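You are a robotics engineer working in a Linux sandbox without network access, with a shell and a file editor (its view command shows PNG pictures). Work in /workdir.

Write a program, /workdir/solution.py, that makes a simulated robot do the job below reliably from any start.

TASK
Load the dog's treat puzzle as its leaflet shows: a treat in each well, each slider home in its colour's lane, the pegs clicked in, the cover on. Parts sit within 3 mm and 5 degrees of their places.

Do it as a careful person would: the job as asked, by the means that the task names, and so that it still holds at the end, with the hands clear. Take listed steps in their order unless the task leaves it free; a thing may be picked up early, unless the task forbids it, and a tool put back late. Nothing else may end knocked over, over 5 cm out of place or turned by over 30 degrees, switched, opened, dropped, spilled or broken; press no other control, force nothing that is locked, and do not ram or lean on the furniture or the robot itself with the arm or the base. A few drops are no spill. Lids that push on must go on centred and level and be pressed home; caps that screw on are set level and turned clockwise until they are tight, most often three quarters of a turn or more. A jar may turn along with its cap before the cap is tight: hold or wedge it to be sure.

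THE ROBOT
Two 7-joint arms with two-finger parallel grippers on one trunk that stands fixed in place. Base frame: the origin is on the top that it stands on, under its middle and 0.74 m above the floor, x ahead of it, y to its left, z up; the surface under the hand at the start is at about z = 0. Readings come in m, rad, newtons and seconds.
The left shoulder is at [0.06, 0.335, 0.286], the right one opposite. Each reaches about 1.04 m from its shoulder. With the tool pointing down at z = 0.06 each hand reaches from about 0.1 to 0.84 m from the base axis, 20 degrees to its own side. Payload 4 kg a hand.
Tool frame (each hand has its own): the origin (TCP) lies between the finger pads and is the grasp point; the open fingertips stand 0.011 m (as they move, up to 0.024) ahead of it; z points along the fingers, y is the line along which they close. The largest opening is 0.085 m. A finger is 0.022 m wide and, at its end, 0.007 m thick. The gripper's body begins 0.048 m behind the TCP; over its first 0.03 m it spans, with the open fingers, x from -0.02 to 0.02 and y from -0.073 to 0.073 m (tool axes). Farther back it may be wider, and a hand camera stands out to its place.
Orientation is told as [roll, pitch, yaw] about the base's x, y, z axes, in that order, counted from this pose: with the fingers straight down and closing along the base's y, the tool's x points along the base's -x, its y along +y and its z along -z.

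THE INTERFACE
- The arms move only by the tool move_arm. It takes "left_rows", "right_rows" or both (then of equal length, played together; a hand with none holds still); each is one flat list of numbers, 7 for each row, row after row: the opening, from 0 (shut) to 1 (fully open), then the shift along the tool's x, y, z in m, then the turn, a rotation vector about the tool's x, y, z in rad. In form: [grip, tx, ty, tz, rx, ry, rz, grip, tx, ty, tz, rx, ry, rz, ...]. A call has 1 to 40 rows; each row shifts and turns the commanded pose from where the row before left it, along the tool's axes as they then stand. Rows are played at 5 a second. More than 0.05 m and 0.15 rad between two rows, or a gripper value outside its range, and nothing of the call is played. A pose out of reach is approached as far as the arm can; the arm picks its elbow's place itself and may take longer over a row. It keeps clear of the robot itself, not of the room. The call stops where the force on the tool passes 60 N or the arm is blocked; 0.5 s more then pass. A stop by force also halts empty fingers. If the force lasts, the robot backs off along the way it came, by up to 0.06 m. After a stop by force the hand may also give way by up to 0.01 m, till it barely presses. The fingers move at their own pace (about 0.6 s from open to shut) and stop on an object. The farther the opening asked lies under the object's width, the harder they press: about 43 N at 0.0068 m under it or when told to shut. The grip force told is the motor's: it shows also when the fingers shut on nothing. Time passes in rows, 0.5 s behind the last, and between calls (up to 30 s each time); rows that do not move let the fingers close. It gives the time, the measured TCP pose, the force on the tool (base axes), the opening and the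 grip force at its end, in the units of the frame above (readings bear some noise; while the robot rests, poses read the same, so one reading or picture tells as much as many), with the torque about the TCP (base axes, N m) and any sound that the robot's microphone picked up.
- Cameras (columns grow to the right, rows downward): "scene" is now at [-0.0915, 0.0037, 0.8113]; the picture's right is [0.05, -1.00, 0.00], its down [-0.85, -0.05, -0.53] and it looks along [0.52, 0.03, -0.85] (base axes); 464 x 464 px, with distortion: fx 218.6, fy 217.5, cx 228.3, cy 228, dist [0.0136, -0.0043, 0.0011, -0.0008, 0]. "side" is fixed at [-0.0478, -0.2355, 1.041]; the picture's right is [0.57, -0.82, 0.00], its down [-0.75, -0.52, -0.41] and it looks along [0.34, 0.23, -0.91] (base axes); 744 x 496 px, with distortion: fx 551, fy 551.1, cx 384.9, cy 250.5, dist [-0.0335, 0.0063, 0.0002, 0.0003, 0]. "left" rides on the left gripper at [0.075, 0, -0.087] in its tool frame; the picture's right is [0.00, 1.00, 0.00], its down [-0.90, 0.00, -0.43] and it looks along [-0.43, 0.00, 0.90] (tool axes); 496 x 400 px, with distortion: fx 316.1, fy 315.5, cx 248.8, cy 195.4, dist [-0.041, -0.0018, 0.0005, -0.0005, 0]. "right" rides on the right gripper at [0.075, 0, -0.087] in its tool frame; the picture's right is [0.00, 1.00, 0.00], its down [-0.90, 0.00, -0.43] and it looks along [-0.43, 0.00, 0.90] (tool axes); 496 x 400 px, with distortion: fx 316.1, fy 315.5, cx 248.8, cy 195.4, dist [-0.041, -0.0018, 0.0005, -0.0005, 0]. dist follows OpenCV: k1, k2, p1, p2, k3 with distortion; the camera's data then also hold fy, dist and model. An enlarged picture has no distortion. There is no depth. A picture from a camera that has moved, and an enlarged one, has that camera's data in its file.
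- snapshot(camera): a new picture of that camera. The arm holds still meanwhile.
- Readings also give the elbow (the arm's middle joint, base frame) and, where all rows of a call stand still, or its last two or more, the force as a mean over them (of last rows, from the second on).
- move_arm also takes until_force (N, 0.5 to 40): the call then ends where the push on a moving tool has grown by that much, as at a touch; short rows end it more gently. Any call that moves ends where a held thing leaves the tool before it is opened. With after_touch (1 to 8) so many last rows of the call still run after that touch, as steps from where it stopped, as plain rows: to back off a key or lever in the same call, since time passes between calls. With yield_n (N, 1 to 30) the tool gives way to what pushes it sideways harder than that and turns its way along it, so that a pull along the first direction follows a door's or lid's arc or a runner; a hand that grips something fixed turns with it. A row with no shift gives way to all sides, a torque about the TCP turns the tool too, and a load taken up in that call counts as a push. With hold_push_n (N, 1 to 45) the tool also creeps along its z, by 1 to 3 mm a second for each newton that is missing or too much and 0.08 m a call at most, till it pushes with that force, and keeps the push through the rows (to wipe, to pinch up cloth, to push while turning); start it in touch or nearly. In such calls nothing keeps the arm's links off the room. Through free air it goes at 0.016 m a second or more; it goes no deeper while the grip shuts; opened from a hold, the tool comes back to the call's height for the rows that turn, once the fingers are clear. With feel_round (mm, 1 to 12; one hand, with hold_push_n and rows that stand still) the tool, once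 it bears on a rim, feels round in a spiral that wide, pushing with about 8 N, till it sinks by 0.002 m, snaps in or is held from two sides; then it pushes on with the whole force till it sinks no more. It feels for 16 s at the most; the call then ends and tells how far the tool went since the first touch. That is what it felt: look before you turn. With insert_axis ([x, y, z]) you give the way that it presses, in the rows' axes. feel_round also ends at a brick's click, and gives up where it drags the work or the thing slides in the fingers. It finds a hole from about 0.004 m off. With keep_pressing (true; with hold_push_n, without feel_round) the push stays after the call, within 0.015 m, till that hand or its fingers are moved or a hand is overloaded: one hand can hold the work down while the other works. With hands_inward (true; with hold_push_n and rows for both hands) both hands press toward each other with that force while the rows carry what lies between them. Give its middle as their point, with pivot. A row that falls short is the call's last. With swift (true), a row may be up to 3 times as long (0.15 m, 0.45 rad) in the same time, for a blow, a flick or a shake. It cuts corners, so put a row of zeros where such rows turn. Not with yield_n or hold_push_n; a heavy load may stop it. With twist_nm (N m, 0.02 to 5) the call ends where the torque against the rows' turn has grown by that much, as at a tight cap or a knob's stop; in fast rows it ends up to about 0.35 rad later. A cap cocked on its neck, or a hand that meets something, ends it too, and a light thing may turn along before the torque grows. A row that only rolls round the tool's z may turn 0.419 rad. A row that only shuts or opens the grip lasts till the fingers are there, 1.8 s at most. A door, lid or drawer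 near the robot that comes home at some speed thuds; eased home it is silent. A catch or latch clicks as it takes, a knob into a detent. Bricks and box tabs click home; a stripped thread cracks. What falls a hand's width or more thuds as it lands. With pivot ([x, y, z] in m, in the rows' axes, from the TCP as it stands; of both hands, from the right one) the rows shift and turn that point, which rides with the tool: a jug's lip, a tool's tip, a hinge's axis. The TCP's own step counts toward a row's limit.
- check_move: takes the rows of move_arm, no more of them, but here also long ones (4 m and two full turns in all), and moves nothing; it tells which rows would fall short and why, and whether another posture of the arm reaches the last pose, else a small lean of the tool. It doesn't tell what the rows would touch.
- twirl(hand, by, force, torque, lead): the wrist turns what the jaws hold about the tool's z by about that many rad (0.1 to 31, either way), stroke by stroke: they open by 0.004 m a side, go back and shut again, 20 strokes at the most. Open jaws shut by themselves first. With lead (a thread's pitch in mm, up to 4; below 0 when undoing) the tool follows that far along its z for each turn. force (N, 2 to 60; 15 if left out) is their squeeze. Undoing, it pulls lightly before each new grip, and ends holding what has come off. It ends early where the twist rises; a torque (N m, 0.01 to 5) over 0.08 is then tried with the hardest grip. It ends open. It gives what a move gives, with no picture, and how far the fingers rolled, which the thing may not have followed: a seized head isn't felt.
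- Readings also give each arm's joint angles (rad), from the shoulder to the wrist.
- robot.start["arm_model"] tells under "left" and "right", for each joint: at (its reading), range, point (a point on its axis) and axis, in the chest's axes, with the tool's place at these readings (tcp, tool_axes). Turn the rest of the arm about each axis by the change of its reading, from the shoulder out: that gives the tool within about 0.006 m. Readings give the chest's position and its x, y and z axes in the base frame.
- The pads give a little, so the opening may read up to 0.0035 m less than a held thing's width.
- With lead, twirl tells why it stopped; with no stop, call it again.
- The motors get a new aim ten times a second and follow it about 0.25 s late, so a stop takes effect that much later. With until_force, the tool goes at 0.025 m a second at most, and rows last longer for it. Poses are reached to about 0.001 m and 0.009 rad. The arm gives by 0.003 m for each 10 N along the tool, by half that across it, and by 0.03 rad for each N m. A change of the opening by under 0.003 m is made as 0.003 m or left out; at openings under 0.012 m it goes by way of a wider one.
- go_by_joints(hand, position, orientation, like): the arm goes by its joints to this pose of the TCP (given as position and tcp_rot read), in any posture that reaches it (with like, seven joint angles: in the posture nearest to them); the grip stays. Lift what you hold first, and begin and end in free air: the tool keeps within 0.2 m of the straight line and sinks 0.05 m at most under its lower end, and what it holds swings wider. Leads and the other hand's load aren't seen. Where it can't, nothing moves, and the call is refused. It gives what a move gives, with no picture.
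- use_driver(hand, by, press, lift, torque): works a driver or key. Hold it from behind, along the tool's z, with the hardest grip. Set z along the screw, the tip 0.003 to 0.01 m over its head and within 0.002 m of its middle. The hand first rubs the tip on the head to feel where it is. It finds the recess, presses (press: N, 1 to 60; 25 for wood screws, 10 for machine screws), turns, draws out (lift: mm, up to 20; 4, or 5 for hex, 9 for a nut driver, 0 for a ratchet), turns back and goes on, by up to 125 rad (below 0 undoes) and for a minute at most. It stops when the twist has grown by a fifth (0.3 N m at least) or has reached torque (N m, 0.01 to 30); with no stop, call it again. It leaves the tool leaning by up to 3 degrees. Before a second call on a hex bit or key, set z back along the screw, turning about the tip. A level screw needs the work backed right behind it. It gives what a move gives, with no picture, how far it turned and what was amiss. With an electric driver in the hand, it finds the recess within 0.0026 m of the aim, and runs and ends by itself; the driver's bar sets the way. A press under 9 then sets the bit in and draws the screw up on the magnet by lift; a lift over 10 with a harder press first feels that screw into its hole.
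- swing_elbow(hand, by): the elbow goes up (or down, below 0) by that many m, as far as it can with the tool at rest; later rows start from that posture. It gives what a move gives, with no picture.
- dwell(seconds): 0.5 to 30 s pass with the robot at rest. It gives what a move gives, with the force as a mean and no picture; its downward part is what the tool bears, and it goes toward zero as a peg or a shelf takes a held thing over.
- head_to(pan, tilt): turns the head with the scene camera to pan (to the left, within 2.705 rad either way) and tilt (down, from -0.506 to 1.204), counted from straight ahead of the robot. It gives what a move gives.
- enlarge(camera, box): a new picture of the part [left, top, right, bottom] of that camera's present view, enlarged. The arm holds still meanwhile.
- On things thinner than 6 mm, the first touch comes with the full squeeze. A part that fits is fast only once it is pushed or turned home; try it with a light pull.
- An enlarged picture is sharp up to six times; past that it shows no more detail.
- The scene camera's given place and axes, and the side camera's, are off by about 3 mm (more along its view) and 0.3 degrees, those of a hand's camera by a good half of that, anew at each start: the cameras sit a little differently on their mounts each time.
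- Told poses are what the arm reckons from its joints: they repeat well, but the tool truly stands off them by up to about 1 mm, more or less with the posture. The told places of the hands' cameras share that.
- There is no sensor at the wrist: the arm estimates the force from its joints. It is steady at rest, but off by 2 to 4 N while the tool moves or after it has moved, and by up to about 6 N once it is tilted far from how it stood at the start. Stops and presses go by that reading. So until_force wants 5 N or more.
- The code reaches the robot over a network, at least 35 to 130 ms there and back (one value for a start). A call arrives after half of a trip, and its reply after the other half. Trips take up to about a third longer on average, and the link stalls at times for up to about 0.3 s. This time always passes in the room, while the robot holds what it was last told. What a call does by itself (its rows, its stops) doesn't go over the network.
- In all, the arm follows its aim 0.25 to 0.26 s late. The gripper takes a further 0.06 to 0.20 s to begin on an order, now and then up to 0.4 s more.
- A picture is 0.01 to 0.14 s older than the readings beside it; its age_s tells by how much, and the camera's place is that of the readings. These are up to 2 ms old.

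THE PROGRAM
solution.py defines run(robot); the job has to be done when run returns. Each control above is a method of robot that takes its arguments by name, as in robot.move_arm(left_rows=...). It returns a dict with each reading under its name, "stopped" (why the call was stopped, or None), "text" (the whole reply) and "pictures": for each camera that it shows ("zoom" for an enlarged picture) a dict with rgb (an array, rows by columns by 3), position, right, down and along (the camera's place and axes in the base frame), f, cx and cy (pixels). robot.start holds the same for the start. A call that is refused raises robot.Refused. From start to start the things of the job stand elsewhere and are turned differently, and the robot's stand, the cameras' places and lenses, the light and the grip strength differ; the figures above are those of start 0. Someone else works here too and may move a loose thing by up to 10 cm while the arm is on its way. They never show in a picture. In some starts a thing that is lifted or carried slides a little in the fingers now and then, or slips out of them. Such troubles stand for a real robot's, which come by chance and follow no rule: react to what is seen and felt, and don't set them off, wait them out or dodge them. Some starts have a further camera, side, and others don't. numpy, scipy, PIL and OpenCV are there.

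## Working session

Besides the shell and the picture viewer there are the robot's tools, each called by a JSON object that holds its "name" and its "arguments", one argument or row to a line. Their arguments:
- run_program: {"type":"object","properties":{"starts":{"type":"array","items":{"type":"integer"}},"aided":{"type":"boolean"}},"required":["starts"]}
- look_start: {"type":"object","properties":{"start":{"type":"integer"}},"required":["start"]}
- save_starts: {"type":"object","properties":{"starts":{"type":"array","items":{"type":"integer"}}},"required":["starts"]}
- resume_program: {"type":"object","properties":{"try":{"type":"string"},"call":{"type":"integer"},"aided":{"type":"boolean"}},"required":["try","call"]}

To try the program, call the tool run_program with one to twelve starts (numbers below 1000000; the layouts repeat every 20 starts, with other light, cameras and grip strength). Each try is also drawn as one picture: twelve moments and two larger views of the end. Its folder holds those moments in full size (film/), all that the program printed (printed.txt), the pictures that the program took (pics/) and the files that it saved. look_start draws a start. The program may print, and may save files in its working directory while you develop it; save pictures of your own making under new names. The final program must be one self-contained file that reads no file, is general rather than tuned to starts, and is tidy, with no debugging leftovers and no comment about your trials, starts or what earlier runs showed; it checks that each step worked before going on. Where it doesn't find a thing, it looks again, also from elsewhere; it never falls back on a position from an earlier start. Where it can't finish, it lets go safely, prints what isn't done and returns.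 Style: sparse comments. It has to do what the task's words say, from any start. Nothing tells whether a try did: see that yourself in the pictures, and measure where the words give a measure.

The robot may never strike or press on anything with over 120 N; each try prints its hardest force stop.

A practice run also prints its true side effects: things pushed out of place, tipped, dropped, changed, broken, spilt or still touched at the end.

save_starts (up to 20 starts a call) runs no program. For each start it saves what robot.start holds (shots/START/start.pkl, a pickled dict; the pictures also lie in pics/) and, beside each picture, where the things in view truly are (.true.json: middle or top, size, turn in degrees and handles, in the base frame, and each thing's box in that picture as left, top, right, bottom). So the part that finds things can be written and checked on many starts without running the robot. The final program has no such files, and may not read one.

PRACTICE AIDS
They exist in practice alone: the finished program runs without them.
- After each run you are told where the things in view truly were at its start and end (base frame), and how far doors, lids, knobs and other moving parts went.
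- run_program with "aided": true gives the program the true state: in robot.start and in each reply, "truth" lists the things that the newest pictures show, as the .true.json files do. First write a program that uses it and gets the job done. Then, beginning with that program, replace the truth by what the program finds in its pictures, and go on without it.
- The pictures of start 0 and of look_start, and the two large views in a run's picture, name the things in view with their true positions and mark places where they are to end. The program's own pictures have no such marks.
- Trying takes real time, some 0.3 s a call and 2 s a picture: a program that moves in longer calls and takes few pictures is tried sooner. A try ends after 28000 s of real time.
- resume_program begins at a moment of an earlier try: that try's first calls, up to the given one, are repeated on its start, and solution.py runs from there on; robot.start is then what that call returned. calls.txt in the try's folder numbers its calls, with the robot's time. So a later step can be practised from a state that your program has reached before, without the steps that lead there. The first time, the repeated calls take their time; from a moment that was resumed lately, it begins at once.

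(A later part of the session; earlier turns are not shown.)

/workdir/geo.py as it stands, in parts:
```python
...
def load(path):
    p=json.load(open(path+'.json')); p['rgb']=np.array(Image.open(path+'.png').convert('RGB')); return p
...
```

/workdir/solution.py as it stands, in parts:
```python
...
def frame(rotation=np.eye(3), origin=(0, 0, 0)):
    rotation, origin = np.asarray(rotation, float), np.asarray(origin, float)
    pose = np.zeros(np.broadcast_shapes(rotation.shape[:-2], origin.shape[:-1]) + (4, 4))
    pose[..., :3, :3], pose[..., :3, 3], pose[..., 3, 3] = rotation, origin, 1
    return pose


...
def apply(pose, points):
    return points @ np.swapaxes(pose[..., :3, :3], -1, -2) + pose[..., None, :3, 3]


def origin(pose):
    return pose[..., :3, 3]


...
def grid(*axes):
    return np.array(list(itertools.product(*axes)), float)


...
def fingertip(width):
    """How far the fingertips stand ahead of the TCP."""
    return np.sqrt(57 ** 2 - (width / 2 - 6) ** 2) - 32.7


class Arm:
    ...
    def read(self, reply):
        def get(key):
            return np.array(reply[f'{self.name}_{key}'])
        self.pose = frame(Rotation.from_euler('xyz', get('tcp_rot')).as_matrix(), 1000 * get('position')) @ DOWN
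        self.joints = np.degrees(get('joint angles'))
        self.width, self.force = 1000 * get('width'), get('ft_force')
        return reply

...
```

```bash
cd /workdir && ls runs/007_start50 runs/007_start50/film | head -30; python3 - <<'E'
import pickle,numpy as np
d=pickle.load(open('runs/007_start50/log.pkl','rb'))
for l in d['log'][5:24]: print(l['tag'],l['arm'],l['T'][:3,3].round(),l['qs'][0].round())
E
sed -n 20,50p runs/007_start50/calls.txt | cut -c1-150
```

```text
runs/007_start50:
calls.txt
film
film.png
log.pkl
pics
printed.txt
solution.py

runs/007_start50/film:
00_0s.png
01_14s.png
02_21s.png
03_34s.png
04_47s.png
05_54s.png
06_64s.png
07_70s.png
08_82s.png
09_103s.png
10_110s.png
11_123s.png
puzzle left [ 248. -142.  189.] [67. 33. -2. 84.  1. 63. 21.]
puzzle left [ 249. -142.  190.] [ 69.  33.   1.  84.  -1.  63. -77.]
puzzle left [ 249. -142.  190.] [ 69.  33.   1.  84.  -1.  63. -77.]
part left [407. 114. 200.] [ 32.  20.  -0. 103.   1.  57.  58.]
part left [408. 249. 200.] [ 12.  14.  -1. 112.  -0.  54.  77.]
part left [172.  99. 200.] [ 55.   2.  -9. 127.   0.  51.  26.]
part left [175. 209. 198.] [ 43. -10.  -3. 138.  -1.  54.  46.]
part left [215.  52. 199.] [ 58.  10.  -3. 118.   1.  52.  29.]
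part left [215. 187. 200.] [ 46.  -5.   3. 133.   0.  52.  47.]
part left [317. -28. 200.] [53. 24. -1. 97.  1. 59. 35.]
part left [317. 108. 200.] [ 40.  12.  -0. 115.  -0.  53.  50.]
part left [275. 155. 201.] [ 38.   4.  -0. 124.  -0.  52.  51.]
part left [275. 290. 200.] [ 11.  -4.   1. 132.   0.  52.  80.]
part left [321.  46. 200.] [ 45.  18.  -3. 107.   1.  56.  42.]
part left [321. 181. 200.] [ 30.   7.   1. 121.  -0.  52.  61.]
part left [430.  38. 200.] [37. 28. -2. 91.  1. 62. 51.]
part left [430. 174. 200.] [ 22.  19.  -1. 104.   0.  56.  67.]
puzzle right [ 249. -142.  190.] [ -3.  -5.   0. 107.   0.  78.  93.]
puzzle right [ 249. -142.  190.] [ -3.  -5.   0. 107.   0.  78.  93.]
20 34.5 s snapshot
21 42.2 s go_by_joints
22 42.2 s enlarge
23 44.0 s go_by_joints
24 44.0 s enlarge
25 47.4 s go_by_joints
26 47.5 s enlarge
27 50.2 s go_by_joints
28 50.3 s enlarge
29 52.1 s go_by_joints
30 52.2 s enlarge
31 54.0 s go_by_joints
32 54.0 s enlarge
33 56.4 s go_by_joints
34 56.5 s enlarge
35 58.1 s go_by_joints
36 58.2 s enlarge
37 59.4 s go_by_joints
38 59.5 s enlarge
39 61.7 s go_by_joints
40 61.8 s enlarge
41 64.5 s go_by_joints
42 64.6 s enlarge
43 66.3 s go_by_joints
44 66.4 s enlarge
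45 68.5 s go_by_joints
46 68.6 s enlarge
47 70.2 s go_by_joints
48 70.3 s enlarge
49 72.4 s go_by_joints
50 76.2 s go_by_joints
```

View /workdir/runs/007_start50/film.png

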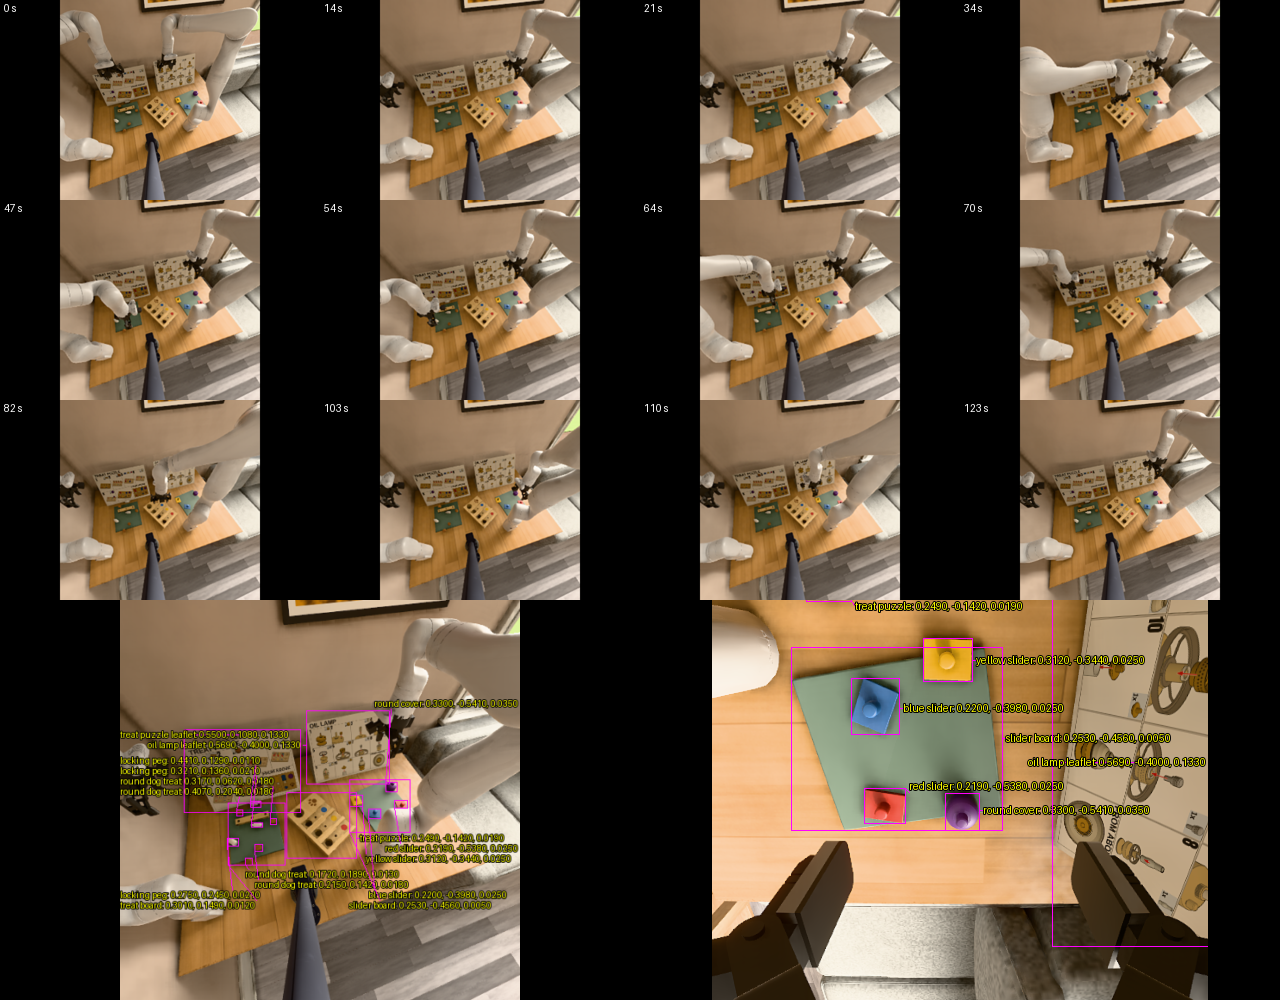

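```bash
cd /workdir
cat > src/b_view.py <<'E'


# ---------------------------------------------------------------- pictures

class View:
    """A picture with its camera; mount corrects the camera's told place."""

    def __init__(self, picture, mount=np.eye(4), tool=None, width=0.):
        left, _, right = np.linalg.svd(np.array([picture['right'], picture['down'], picture['along']]).T)
        self.told = frame(left @ right, 1000 * np.array(picture['position']))
        self.pose = self.told @ mount
        self.focal = np.array([picture['f'], picture.get('fy', picture['f'])])
        self.centre = np.array([picture['cx'], picture['cy']])
        self.lens = np.array(picture.get('dist', np.zeros(5)), float)
        self.rgb = np.asarray(picture['rgb'])
        self.size = np.array(self.rgb.shape[1::-1])
        self.log = cv2.GaussianBlur(np.log(self.rgb.astype(np.float32) + 8), (0, 0), 0.7)
        self.clear = np.ones(self.rgb.shape[:2], np.uint8)
        if tool is not None:
            for piece in finger_pieces(width):
                self.hide(apply(tool, piece))

    def project(self, points):
        local = (points - origin(self.pose)) @ self.pose[:3, :3]
        x, y = np.moveaxis(local[..., :2] / np.maximum(local[..., 2:], 1), -1, 0)
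        k1, k2, p1, p2, k3 = self.lens
        r = np.minimum(x * x + y * y, 2)
        gain = 1 + r * (k1 + r * (k2 + r * k3)) + 2 * (p1 * y + p2 * x)
        return np.stack([x * gain + p2 * r, y * gain + p1 * r], -1) * self.focal + self.centre

    def rays(self, pixels):
        flat = cv2.undistortPoints((np.reshape(pixels, (-1, 1, 2)) - self.centre) / self.focal, np.eye(3), self.lens)
        rays = np.c_[flat[:, 0], np.ones(len(flat))] @ self.pose[:3, :3].T
        return rays / norm(rays, axis=1, keepdims=True)

    def locate(self, pixels, height):
        rays = self.rays(pixels)
        return origin(self.pose) + rays * ((height - self.pose[2, 3]) / rays[:, 2:])

    def scale(self, point):
        """Pixels per mm at that point."""
        return self.focal[0] / ((point - origin(self.pose)) @ self.pose[:3, 2])

    def silhouette(self, *pieces):
        mask = np.zeros_like(self.clear)
        for piece in pieces:
            hull = cv2.convexHull(np.clip(16 * self.project(piece), -1e5, 1e5).astype(np.int32))
            cv2.fillConvexPoly(mask, hull, 1, shift=4)
        return mask

    def hide(self, piece):
        self.clear[self.silhouette(piece) > 0] = 0

    def sample(self, image, pixels, order=1):
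        where = [pixels[..., 1], pixels[..., 0]]
        if image.ndim == 2:
            return map_coordinates(image, where, order=order)
        return np.stack([map_coordinates(image[..., k], where, order=order) for k in range(image.shape[2])], -1)

    def sees(self, pixels):
        return self.sample(self.clear, pixels, 0) > 0


def finger_pieces(width):
    tip, pieces = fingertip(width), []
    for side in (-1, 1):
        inner = width / 2 - 1
        pad = grid((-12.5, 12.5), (inner, inner + 11), (tip + 1.5, tip - 40))
        back = grid((-13, 13), (inner + 5, inner + 16), (tip - 5, tip - 40))
        link = grid((-21, 21), (inner, inner + 34), (tip - 42, -62))
        pieces += [piece * [1, side, 1] for piece in (pad, back, np.r_[link, back[back[:, 2] < tip - 30]])]
    return pieces
E
cat > dev.py <<'E'
import glob,pickle,types,os,time
from PIL import Image
exec(''.join(open(f).read() for f in sorted(glob.glob('/workdir/src/*.py'))))
np.set_printoptions(suppress=True,linewidth=200,precision=2)
def logs(pat='runs/007_start*'):
    for f in sorted(glob.glob(pat+'/log.pkl')):
        yield f.split('start')[1].split('/')[0],pickle.load(open(f,'rb'))
def V(l,mount=np.eye(4)): return View(l['pic'],mount,l['T'],l['w'])
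def sheet(ims,cols,name='m1',scale=1):
    ims=[np.dstack([i]*3) if i.ndim==2 else i for i in ims]
    h=max(i.shape[0] for i in ims); w=max(i.shape[1] for i in ims); rows=-(-len(ims)//cols)
    o=np.zeros((rows*h,cols*w,3),np.uint8)
    for k,i in enumerate(ims): o[k//cols*h:k//cols*h+i.shape[0],k%cols*w:k%cols*w+i.shape[1]]=np.clip(i,0,255)
    if scale!=1: o=cv2.resize(o,None,fx=scale,fy=scale,interpolation=cv2.INTER_AREA if scale<1 else cv2.INTER_CUBIC)
    Image.fromarray(o).save(f'pics/{name}.png')
E
cat > t1.py <<'E'
from dev import *
ims=[]
X,Y=np.meshgrid(np.arange(640,20,-2.),np.arange(700,-760,-2.),indexing='ij'); P=np.dstack([X,Y,X*0])
for n,d in logs():
    best=np.zeros(X.shape); o=np.zeros(X.shape+(3,))
    for l in d['log'][:5]:
        v=V(l); u=v.project(P); s=v.sees(u)*(1/norm(P-origin(v.pose),axis=-1))*((P-origin(v.pose))@v.pose[:3,2]>0)
        m=s>best; o[m]=v.sample(v.rgb,u)[m]; best[m]=s[m]
    ims.append(o)
sheet(ims[:8],2)
E
python3 t1.py
```

```text
(no output)
```

View /workdir/pics/m1.png

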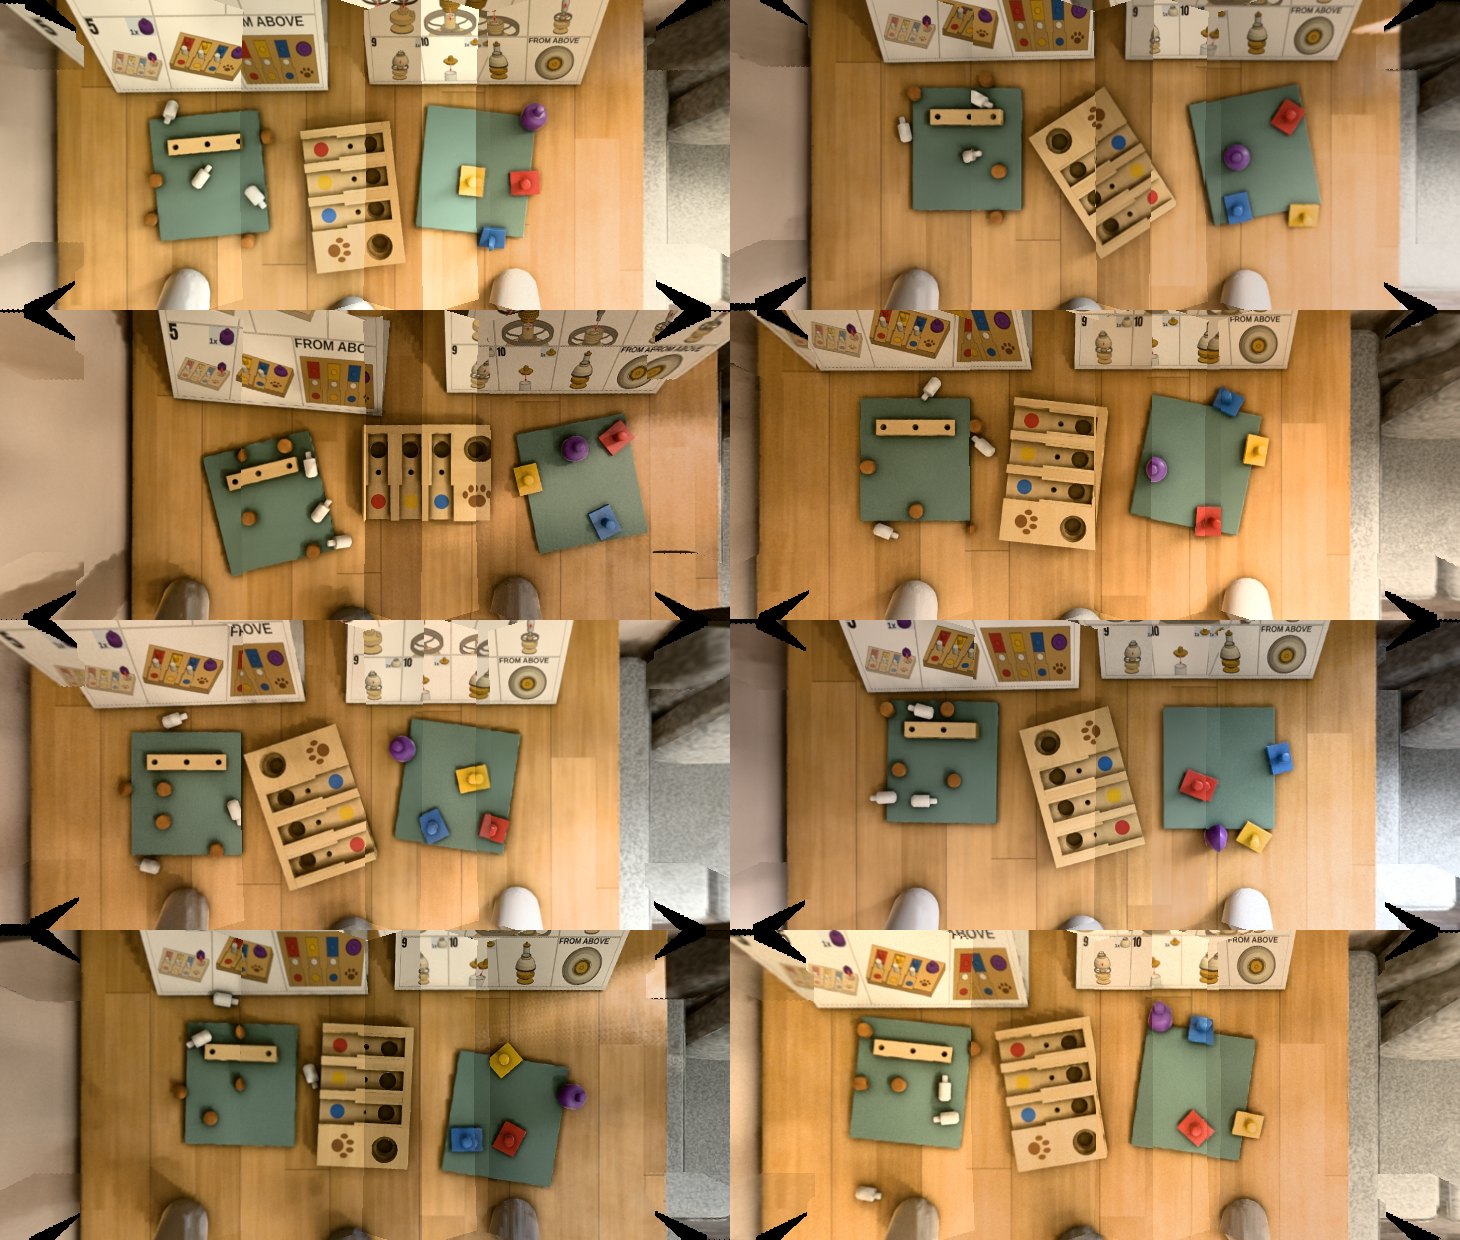

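```bash
cd /workdir && cat > t1.py <<'E'
from dev import *
ims=[]
for n,d in logs():
    k=[l for l in d['log'] if l['tag']=='part' and 'treat' in l['truth']['name']]
    k.sort(key=lambda l:l['truth']['centre'][2])
    ims+=[cv2.resize(l['pic']['rgb'],(200,200),interpolation=cv2.INTER_AREA) for l in k[:3]]
print(k[0]['pic']['rgb'].shape)
sheet(ims,6)
E
python3 t1.py
```

```text
(394, 496, 3)
```

View /workdir/pics/m1.png

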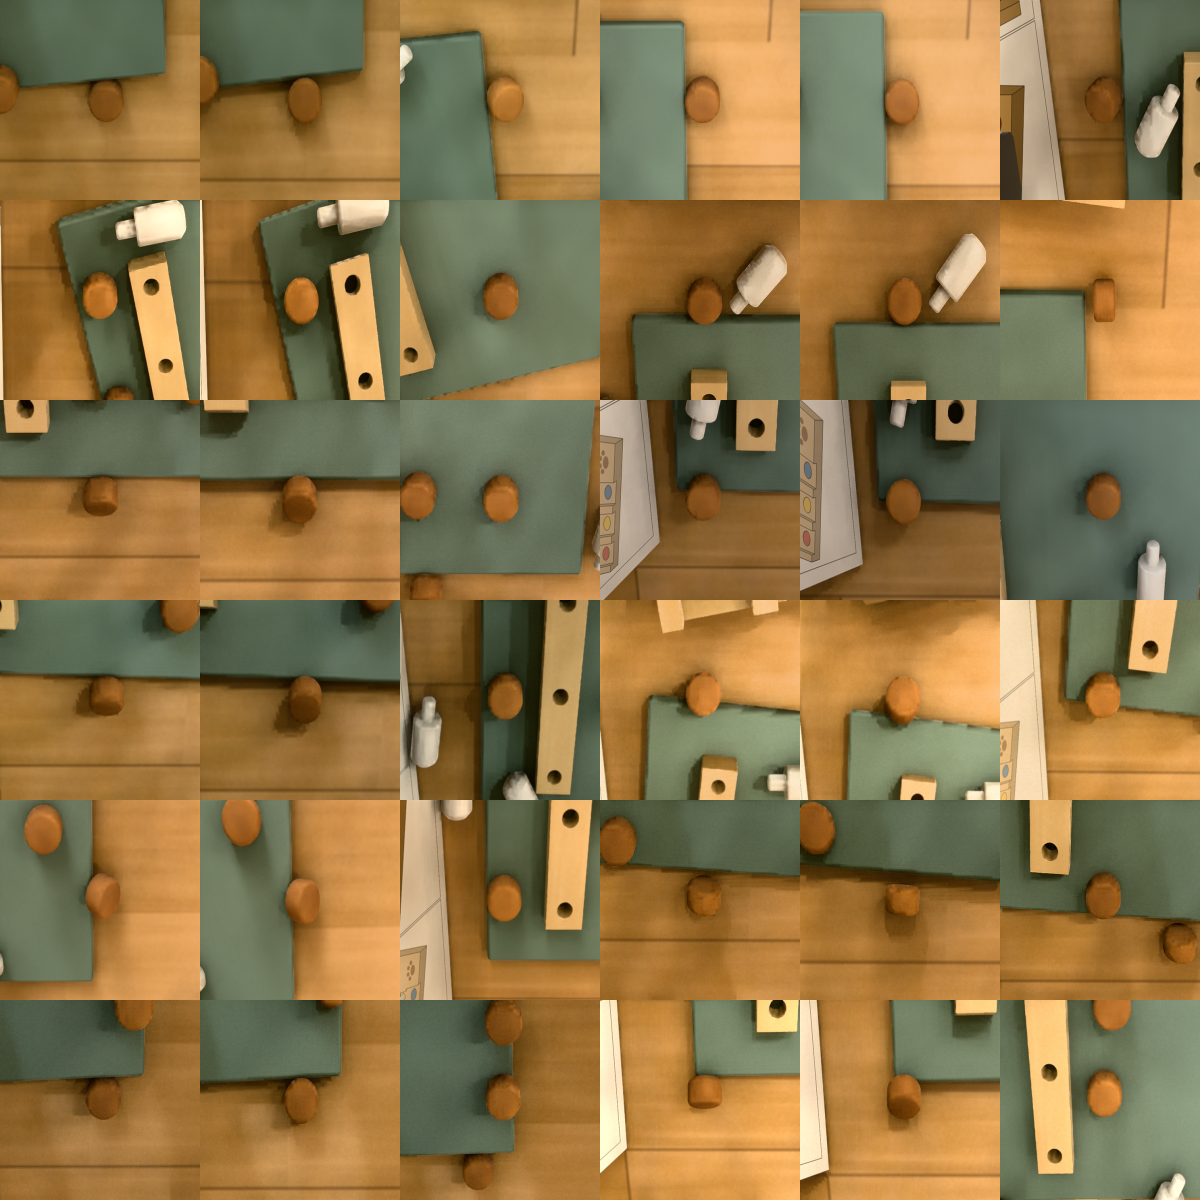

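```bash
cd /workdir && cat > t1.py <<'E'
from dev import *
import collections
S=collections.defaultdict(list)
def feat(v):
    g=cv2.GaussianBlur(v.rgb.astype(np.float32),(0,0),1); L=np.log(g+4)
    return np.dstack([L[...,0]-L[...,1],L[...,1]-L[...,2],L[...,1]])
ims=[]
for n,d in logs():
    row={}
    for arm in ('left','right'):
        t=[]
        for l in d['log'][:5]:
            if l['arm']!=arm: continue
            v=V(l); F=feat(v); P=grid(np.arange(150,440,5),np.arange(-500,400,5),[0]); u=v.project(P); f=v.sample(F,u)[v.sees(u)]
            f=f[(f[:,0]>0.15)&(f[:,1]>0.3)]; t.append(np.median(f,0))
        row[arm]=np.mean(t,0)
    out=collections.defaultdict(list)
    for l in d['log']:
        if l['tag']!='part': continue
        v=V(l); F=feat(v); u=v.project(1000*np.array(l['truth']['centre'])+[0,0,6]+grid((-5,0,5),(-5,0,5),[0])); out[l['truth']['name'].split()[0]+l['truth']['name'][-3:]].append(np.median(v.sample(F,u),0))
    print(n,'tabL',row['left'],'tabR',row['right'],' '.join(k[:3]+k[-3:]+str(np.median(x,0)[:2]) for k,x in sorted(out.items())))
    k=[l for l in d['log'] if l['tag']=='part' and 'treat' in l['truth']['name']]
    k.sort(key=lambda l:l['truth']['centre'][2])
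    v=V(k[0]); F=feat(v)[100:300,148:348]
    ims+=[v.rgb[100:300,148:348],(F[...,0]-0.2)*400,(F[...,0]-0.3*F[...,1])*500]
sheet(ims,6)
E
python3 t1.py
```

```text
40 tabL [0.27 0.59 4.92] tabR [0.3  0.49 5.14] bluder[-0.39 -0.27] locpeg[0.04 0.14] redder[0.86 0.21] roueat[0.46 1.15] rouver[ 0.77 -0.69] yelder[0.27 0.71]
41 tabL [0.31 0.54 4.87] tabR [0.29 0.47 4.95] bluder[-0.41 -0.34] locpeg[0.09 0.14] redder[1.02 0.31] roueat[0.47 0.92] rouver[ 0.62 -0.61] yelder[0.25 0.62]
42 tabL [0.36 0.77 4.79] tabR [0.36 0.7  4.63] bluder[-0.27 -0.25] locpeg[0.08 0.16] redder[0.8  0.16] roueat[0.5  0.98] rouver[ 0.69 -0.6 ] yelder[0.27 0.5 ]
43 tabL [0.34 0.63 4.85] tabR [0.34 0.54 5.15] bluder[-0.43 -0.28] locpeg[0.12 0.19] redder[1.13 0.43] roueat[0.51 1.08] rouver[ 0.77 -0.61] yelder[0.41 3.02]
44 tabL [0.32 0.62 4.78] tabR [0.27 0.46 5.09] bluder[-0.37 -0.33] locpeg[0.09 0.13] redder[0.89 0.17] roueat[0.49 0.9 ] rouver[ 0.45 -0.54] yelder[0.23 0.68]
45 tabL [0.29 0.46 4.89] tabR [0.24 0.38 5.13] bluder[-0.88 -0.47] locpeg[0.08 0.08] redder[1.08 0.32] roueat[0.49 0.92] rouver[ 0.41 -0.62] yelder[0.24 1.11]
46 tabL [0.31 0.69 4.74] tabR [0.28 0.54 4.76] bluder[-0.49 -0.37] locpeg[0.06 0.13] redder[1.04 0.28] roueat[0.47 1.04] rouver[ 0.79 -0.88] yelder[0.26 1.33]
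49 tabL [0.32 0.58 5.13] tabR [0.32 0.49 5.15] bluder[-0.35 -0.26] locpeg[0.08 0.15] redder[0.87 0.22] roueat[0.48 0.94] rouver[ 0.59 -0.5 ] yelder[0.33 1.65]
50 tabL [0.36 0.71 4.83] tabR [0.28 0.52 4.89] bluder[-0.44 -0.36] locpeg[0.11 0.16] redder[0.76 0.07] roueat[0.5  0.91] rouver[ 0.58 -0.69] yelder[0.23 0.61]
51 tabL [0.35 0.83 4.66] tabR [0.3  0.59 4.89] bluder[-0.37 -0.31] locpeg[0.09 0.17] redder[1.12 0.67] roueat[0.51 1.18] rouver[ 0.68 -0.64] yelder[0.29 1.6 ]
54 tabL [0.34 0.74 4.72] tabR [0.46 0.82 4.38] bluder[-0.37 -0.28] locpeg[0.09 0.17] redder[1.29 0.63] roueat[0.5  1.15] rouver[ 0.8  -0.63] yelder[0.42 2.04]
55 tabL [0.29 0.55 5.17] tabR [0.27 0.43 5.2 ] bluder[-0.34 -0.29] locpeg[0.06 0.15] redder[0.76 0.13] roueat[0.48 0.88] rouver[ 0.7  -0.63] yelder[0.23 0.5 ]
```

View /workdir/pics/m1.png

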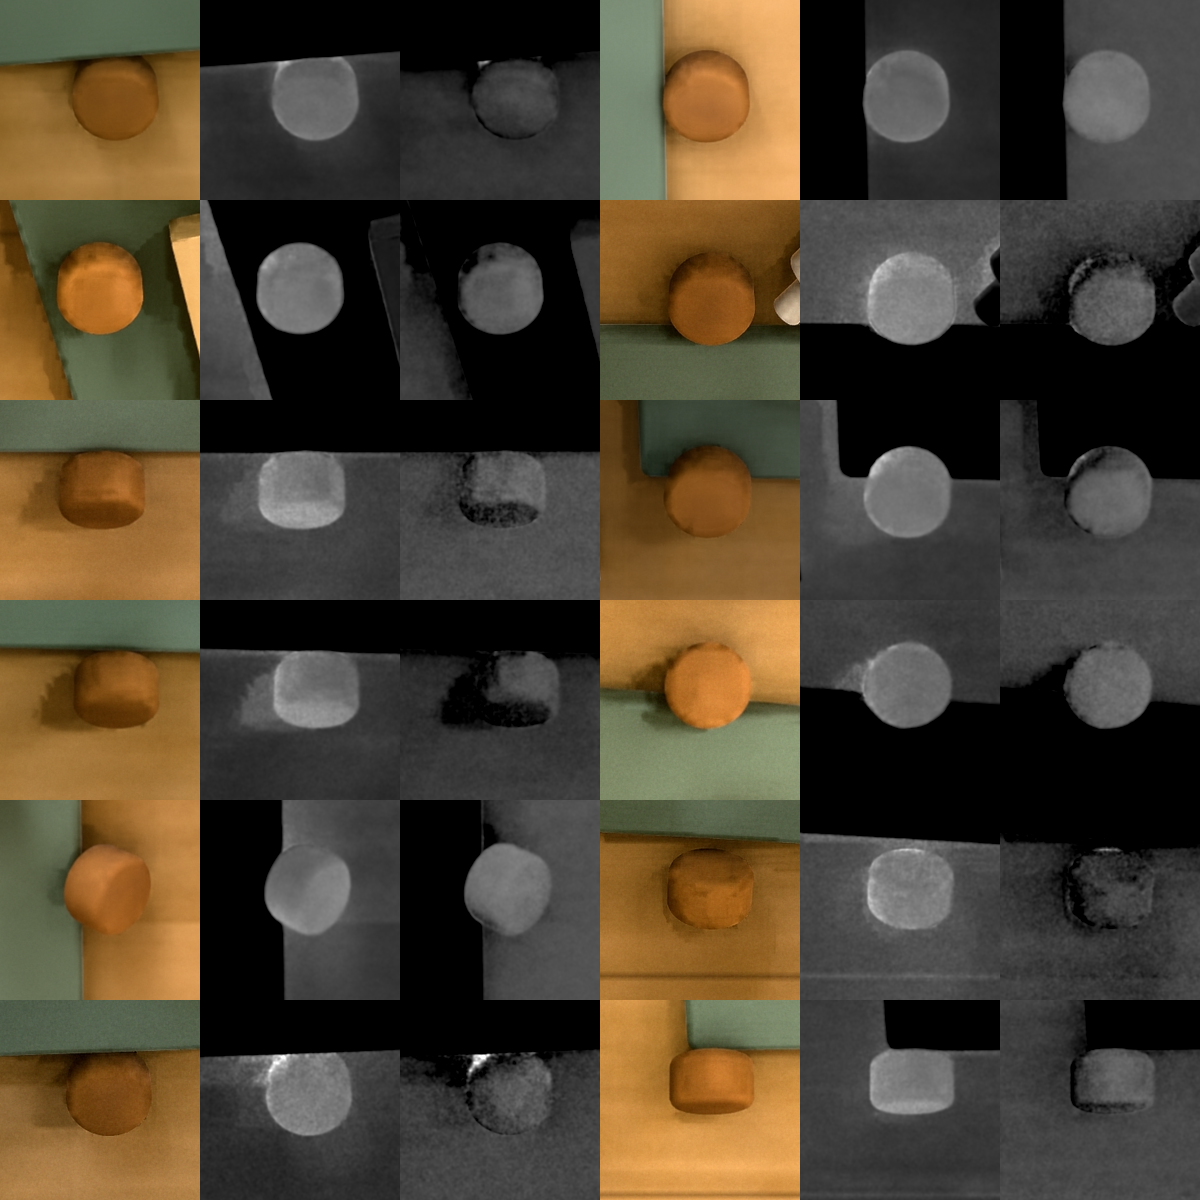

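```bash
cd /workdir && cat > t1.py <<'E'
from dev import *
def feat(v):
    g=cv2.GaussianBlur(v.rgb.astype(np.float32),(0,0),1); L=np.log(g+8)
    return np.dstack([L[...,0]-L[...,1],L[...,1]-L[...,2],L[...,1]])
ims=[]
for n,d in logs():
    k=[l for l in d['log'] if l['tag']=='part' and 'yellow' in l['truth']['name']]
    v=V(k[0]); F=feat(v); r=lambda a:cv2.resize(a[20:380,68:428],(200,200),interpolation=cv2.INTER_AREA)
    ims+=[r(v.rgb),r(F[...,1]*200),r((F[...,1]-2*F[...,0])*300+100)]
sheet(ims,6)
E
python3 t1.py
```

```text
(no output)
```

View /workdir/pics/m1.png

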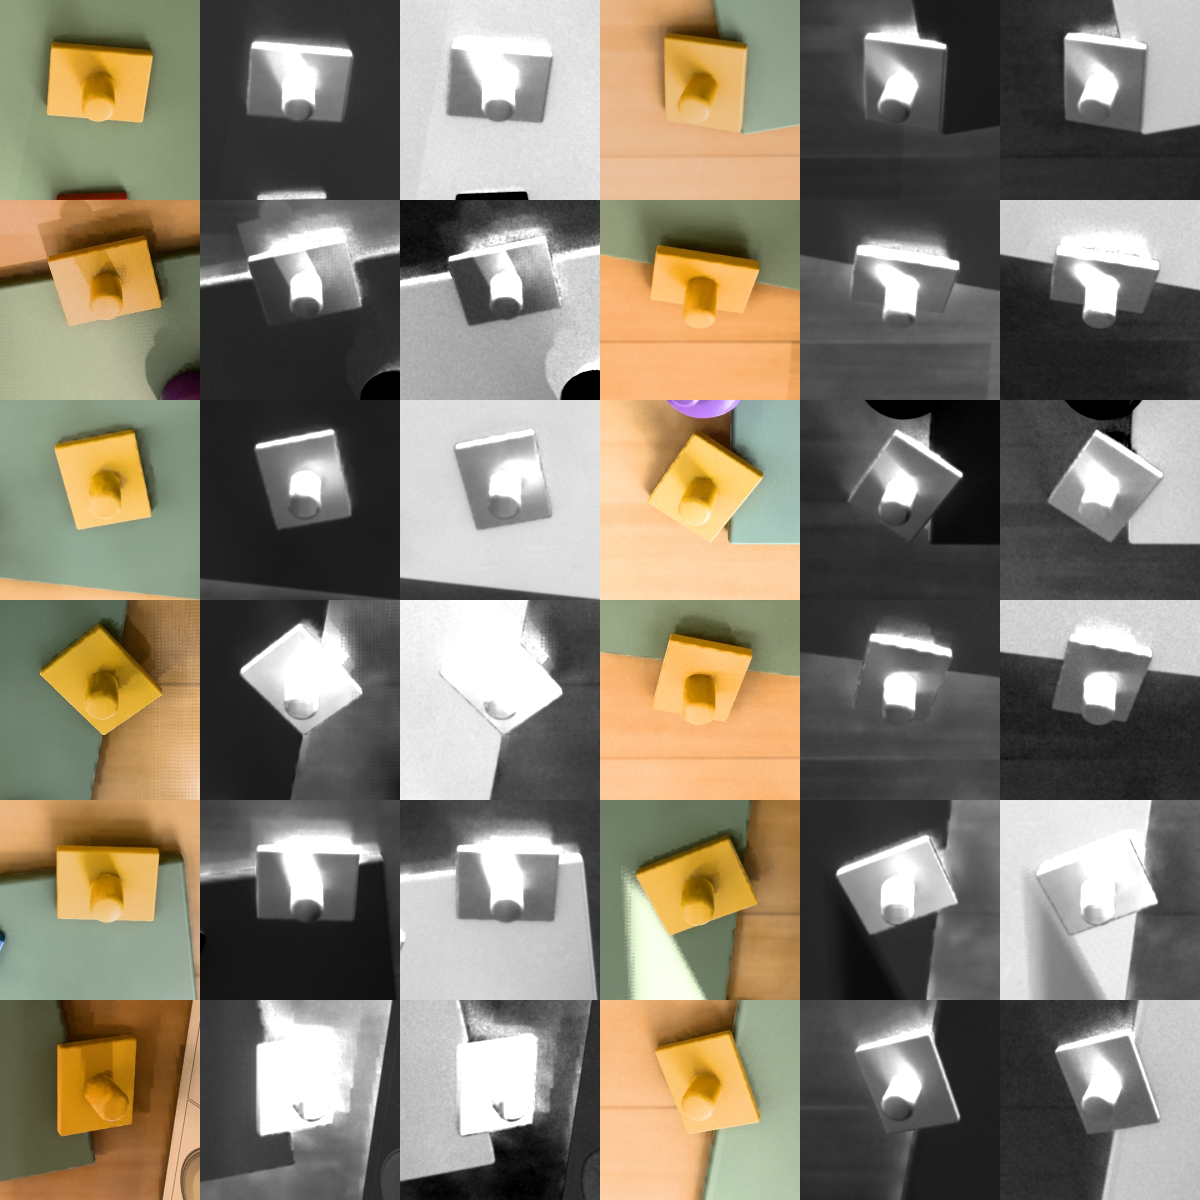

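```bash
cd /workdir && cat > t1.py <<'E'
from dev import *
def hue(v):
    g=cv2.GaussianBlur(v.rgb.astype(np.float32),(0,0),1); h=cv2.cvtColor(g/255,cv2.COLOR_RGB2HSV)
    return h
ims=[]
for n,d in logs():
    k=[l for l in d['log'] if l['tag']=='part' and 'yellow' in l['truth']['name']]
    v=V(k[0]); F=hue(v); r=lambda a:cv2.resize(a[20:380,68:428],(200,200),interpolation=cv2.INTER_AREA)
    col=lambda F:cv2.applyColorMap(np.clip((F[...,0]-20)*8,0,255).astype(np.uint8),cv2.COLORMAP_TURBO)[...,::-1]
    ims+=[r(col(F))]
    c=1000*np.array(k[0]['truth']['centre'])
    w=min((V(l) for l in d['log'][:5] if l['arm']=='right'),key=lambda w:norm(origin(w.pose)-c)); 
    ims+=[cv2.resize(col(hue(w))[:300],(400,200),interpolation=cv2.INTER_AREA)[:,:200],cv2.resize(col(hue(w))[:300],(400,200),interpolation=cv2.INTER_AREA)[:,200:]]
sheet(ims,6)
E
python3 t1.py
```

```text
(no output)
```

View /workdir/pics/m1.png

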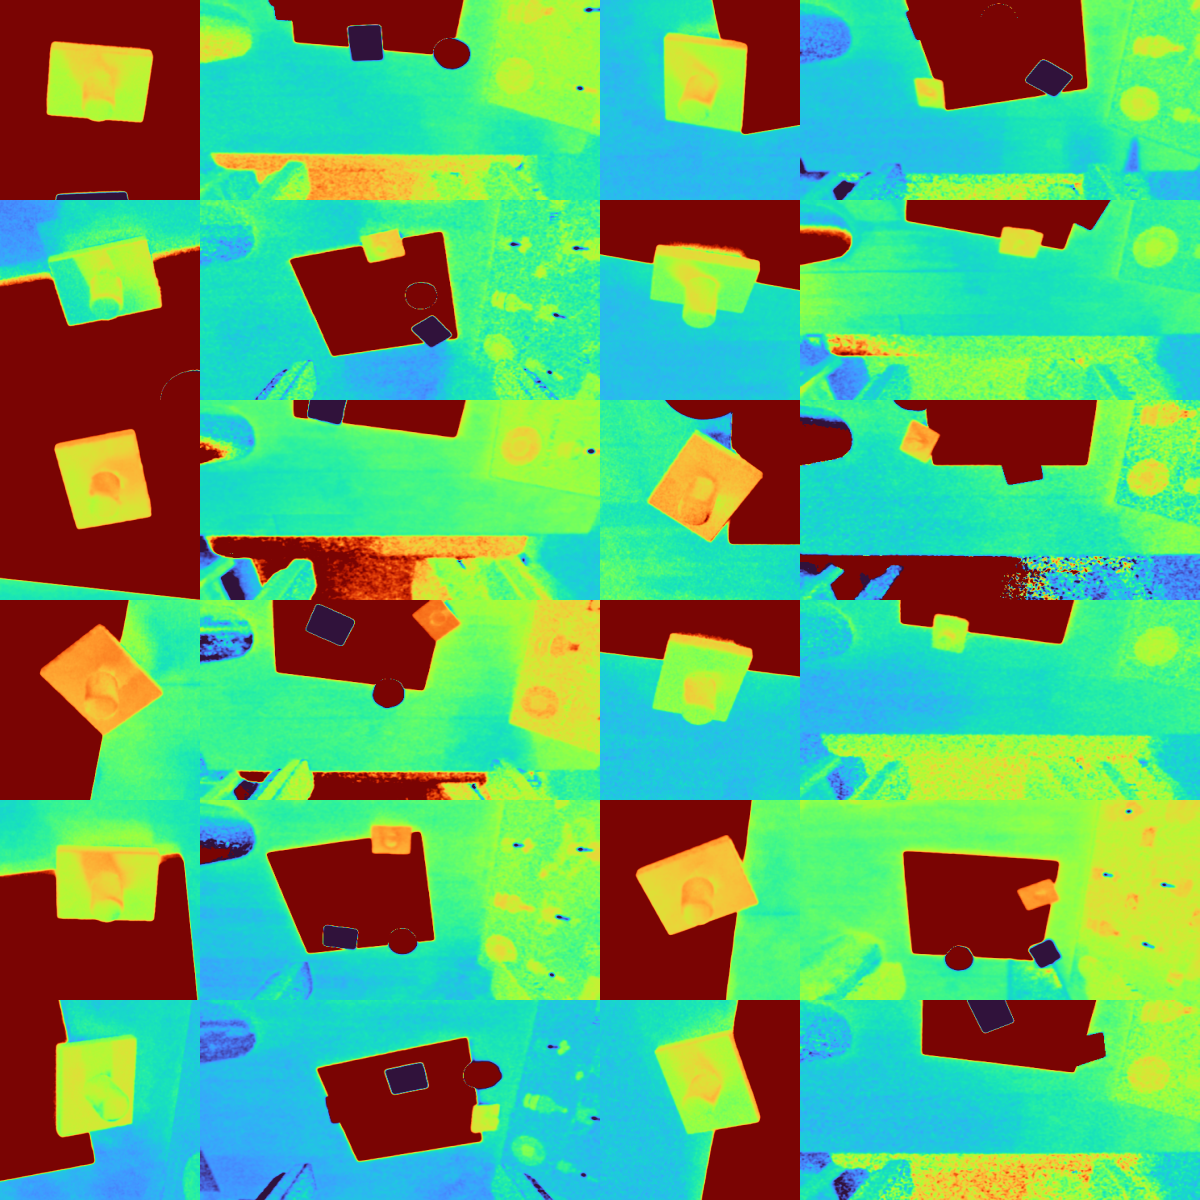

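```bash
cd /workdir && cat > t1.py <<'E'
from dev import *
ims=[]
for n,d in logs('runs/006_start21'):
    ims+=[cv2.resize(l['pic']['rgb'],None,fx=.8,fy=.8,interpolation=cv2.INTER_AREA)[:300] for l in d['log'] if l['tag']=='cover']
for n,d in list(logs())[:12:2]:
    k=[l for l in d['log'] if l['tag']=='part' and 'peg' in l['truth']['name']]
    v=V(k[-1]); L=v.log; u=L[...,0]-L[...,1]; w=L[...,1]-L[...,2]
    f=1-np.hypot((u-0.07)/0.13,(w-0.14)/0.25)
    ims+=[np.hstack([v.rgb[50:350,150:348],np.dstack([np.clip(f*128+128,0,255)]*3)[50:350,150:348]])]
sheet(ims,3)
E
python3 t1.py
```

```text
(no output)
```

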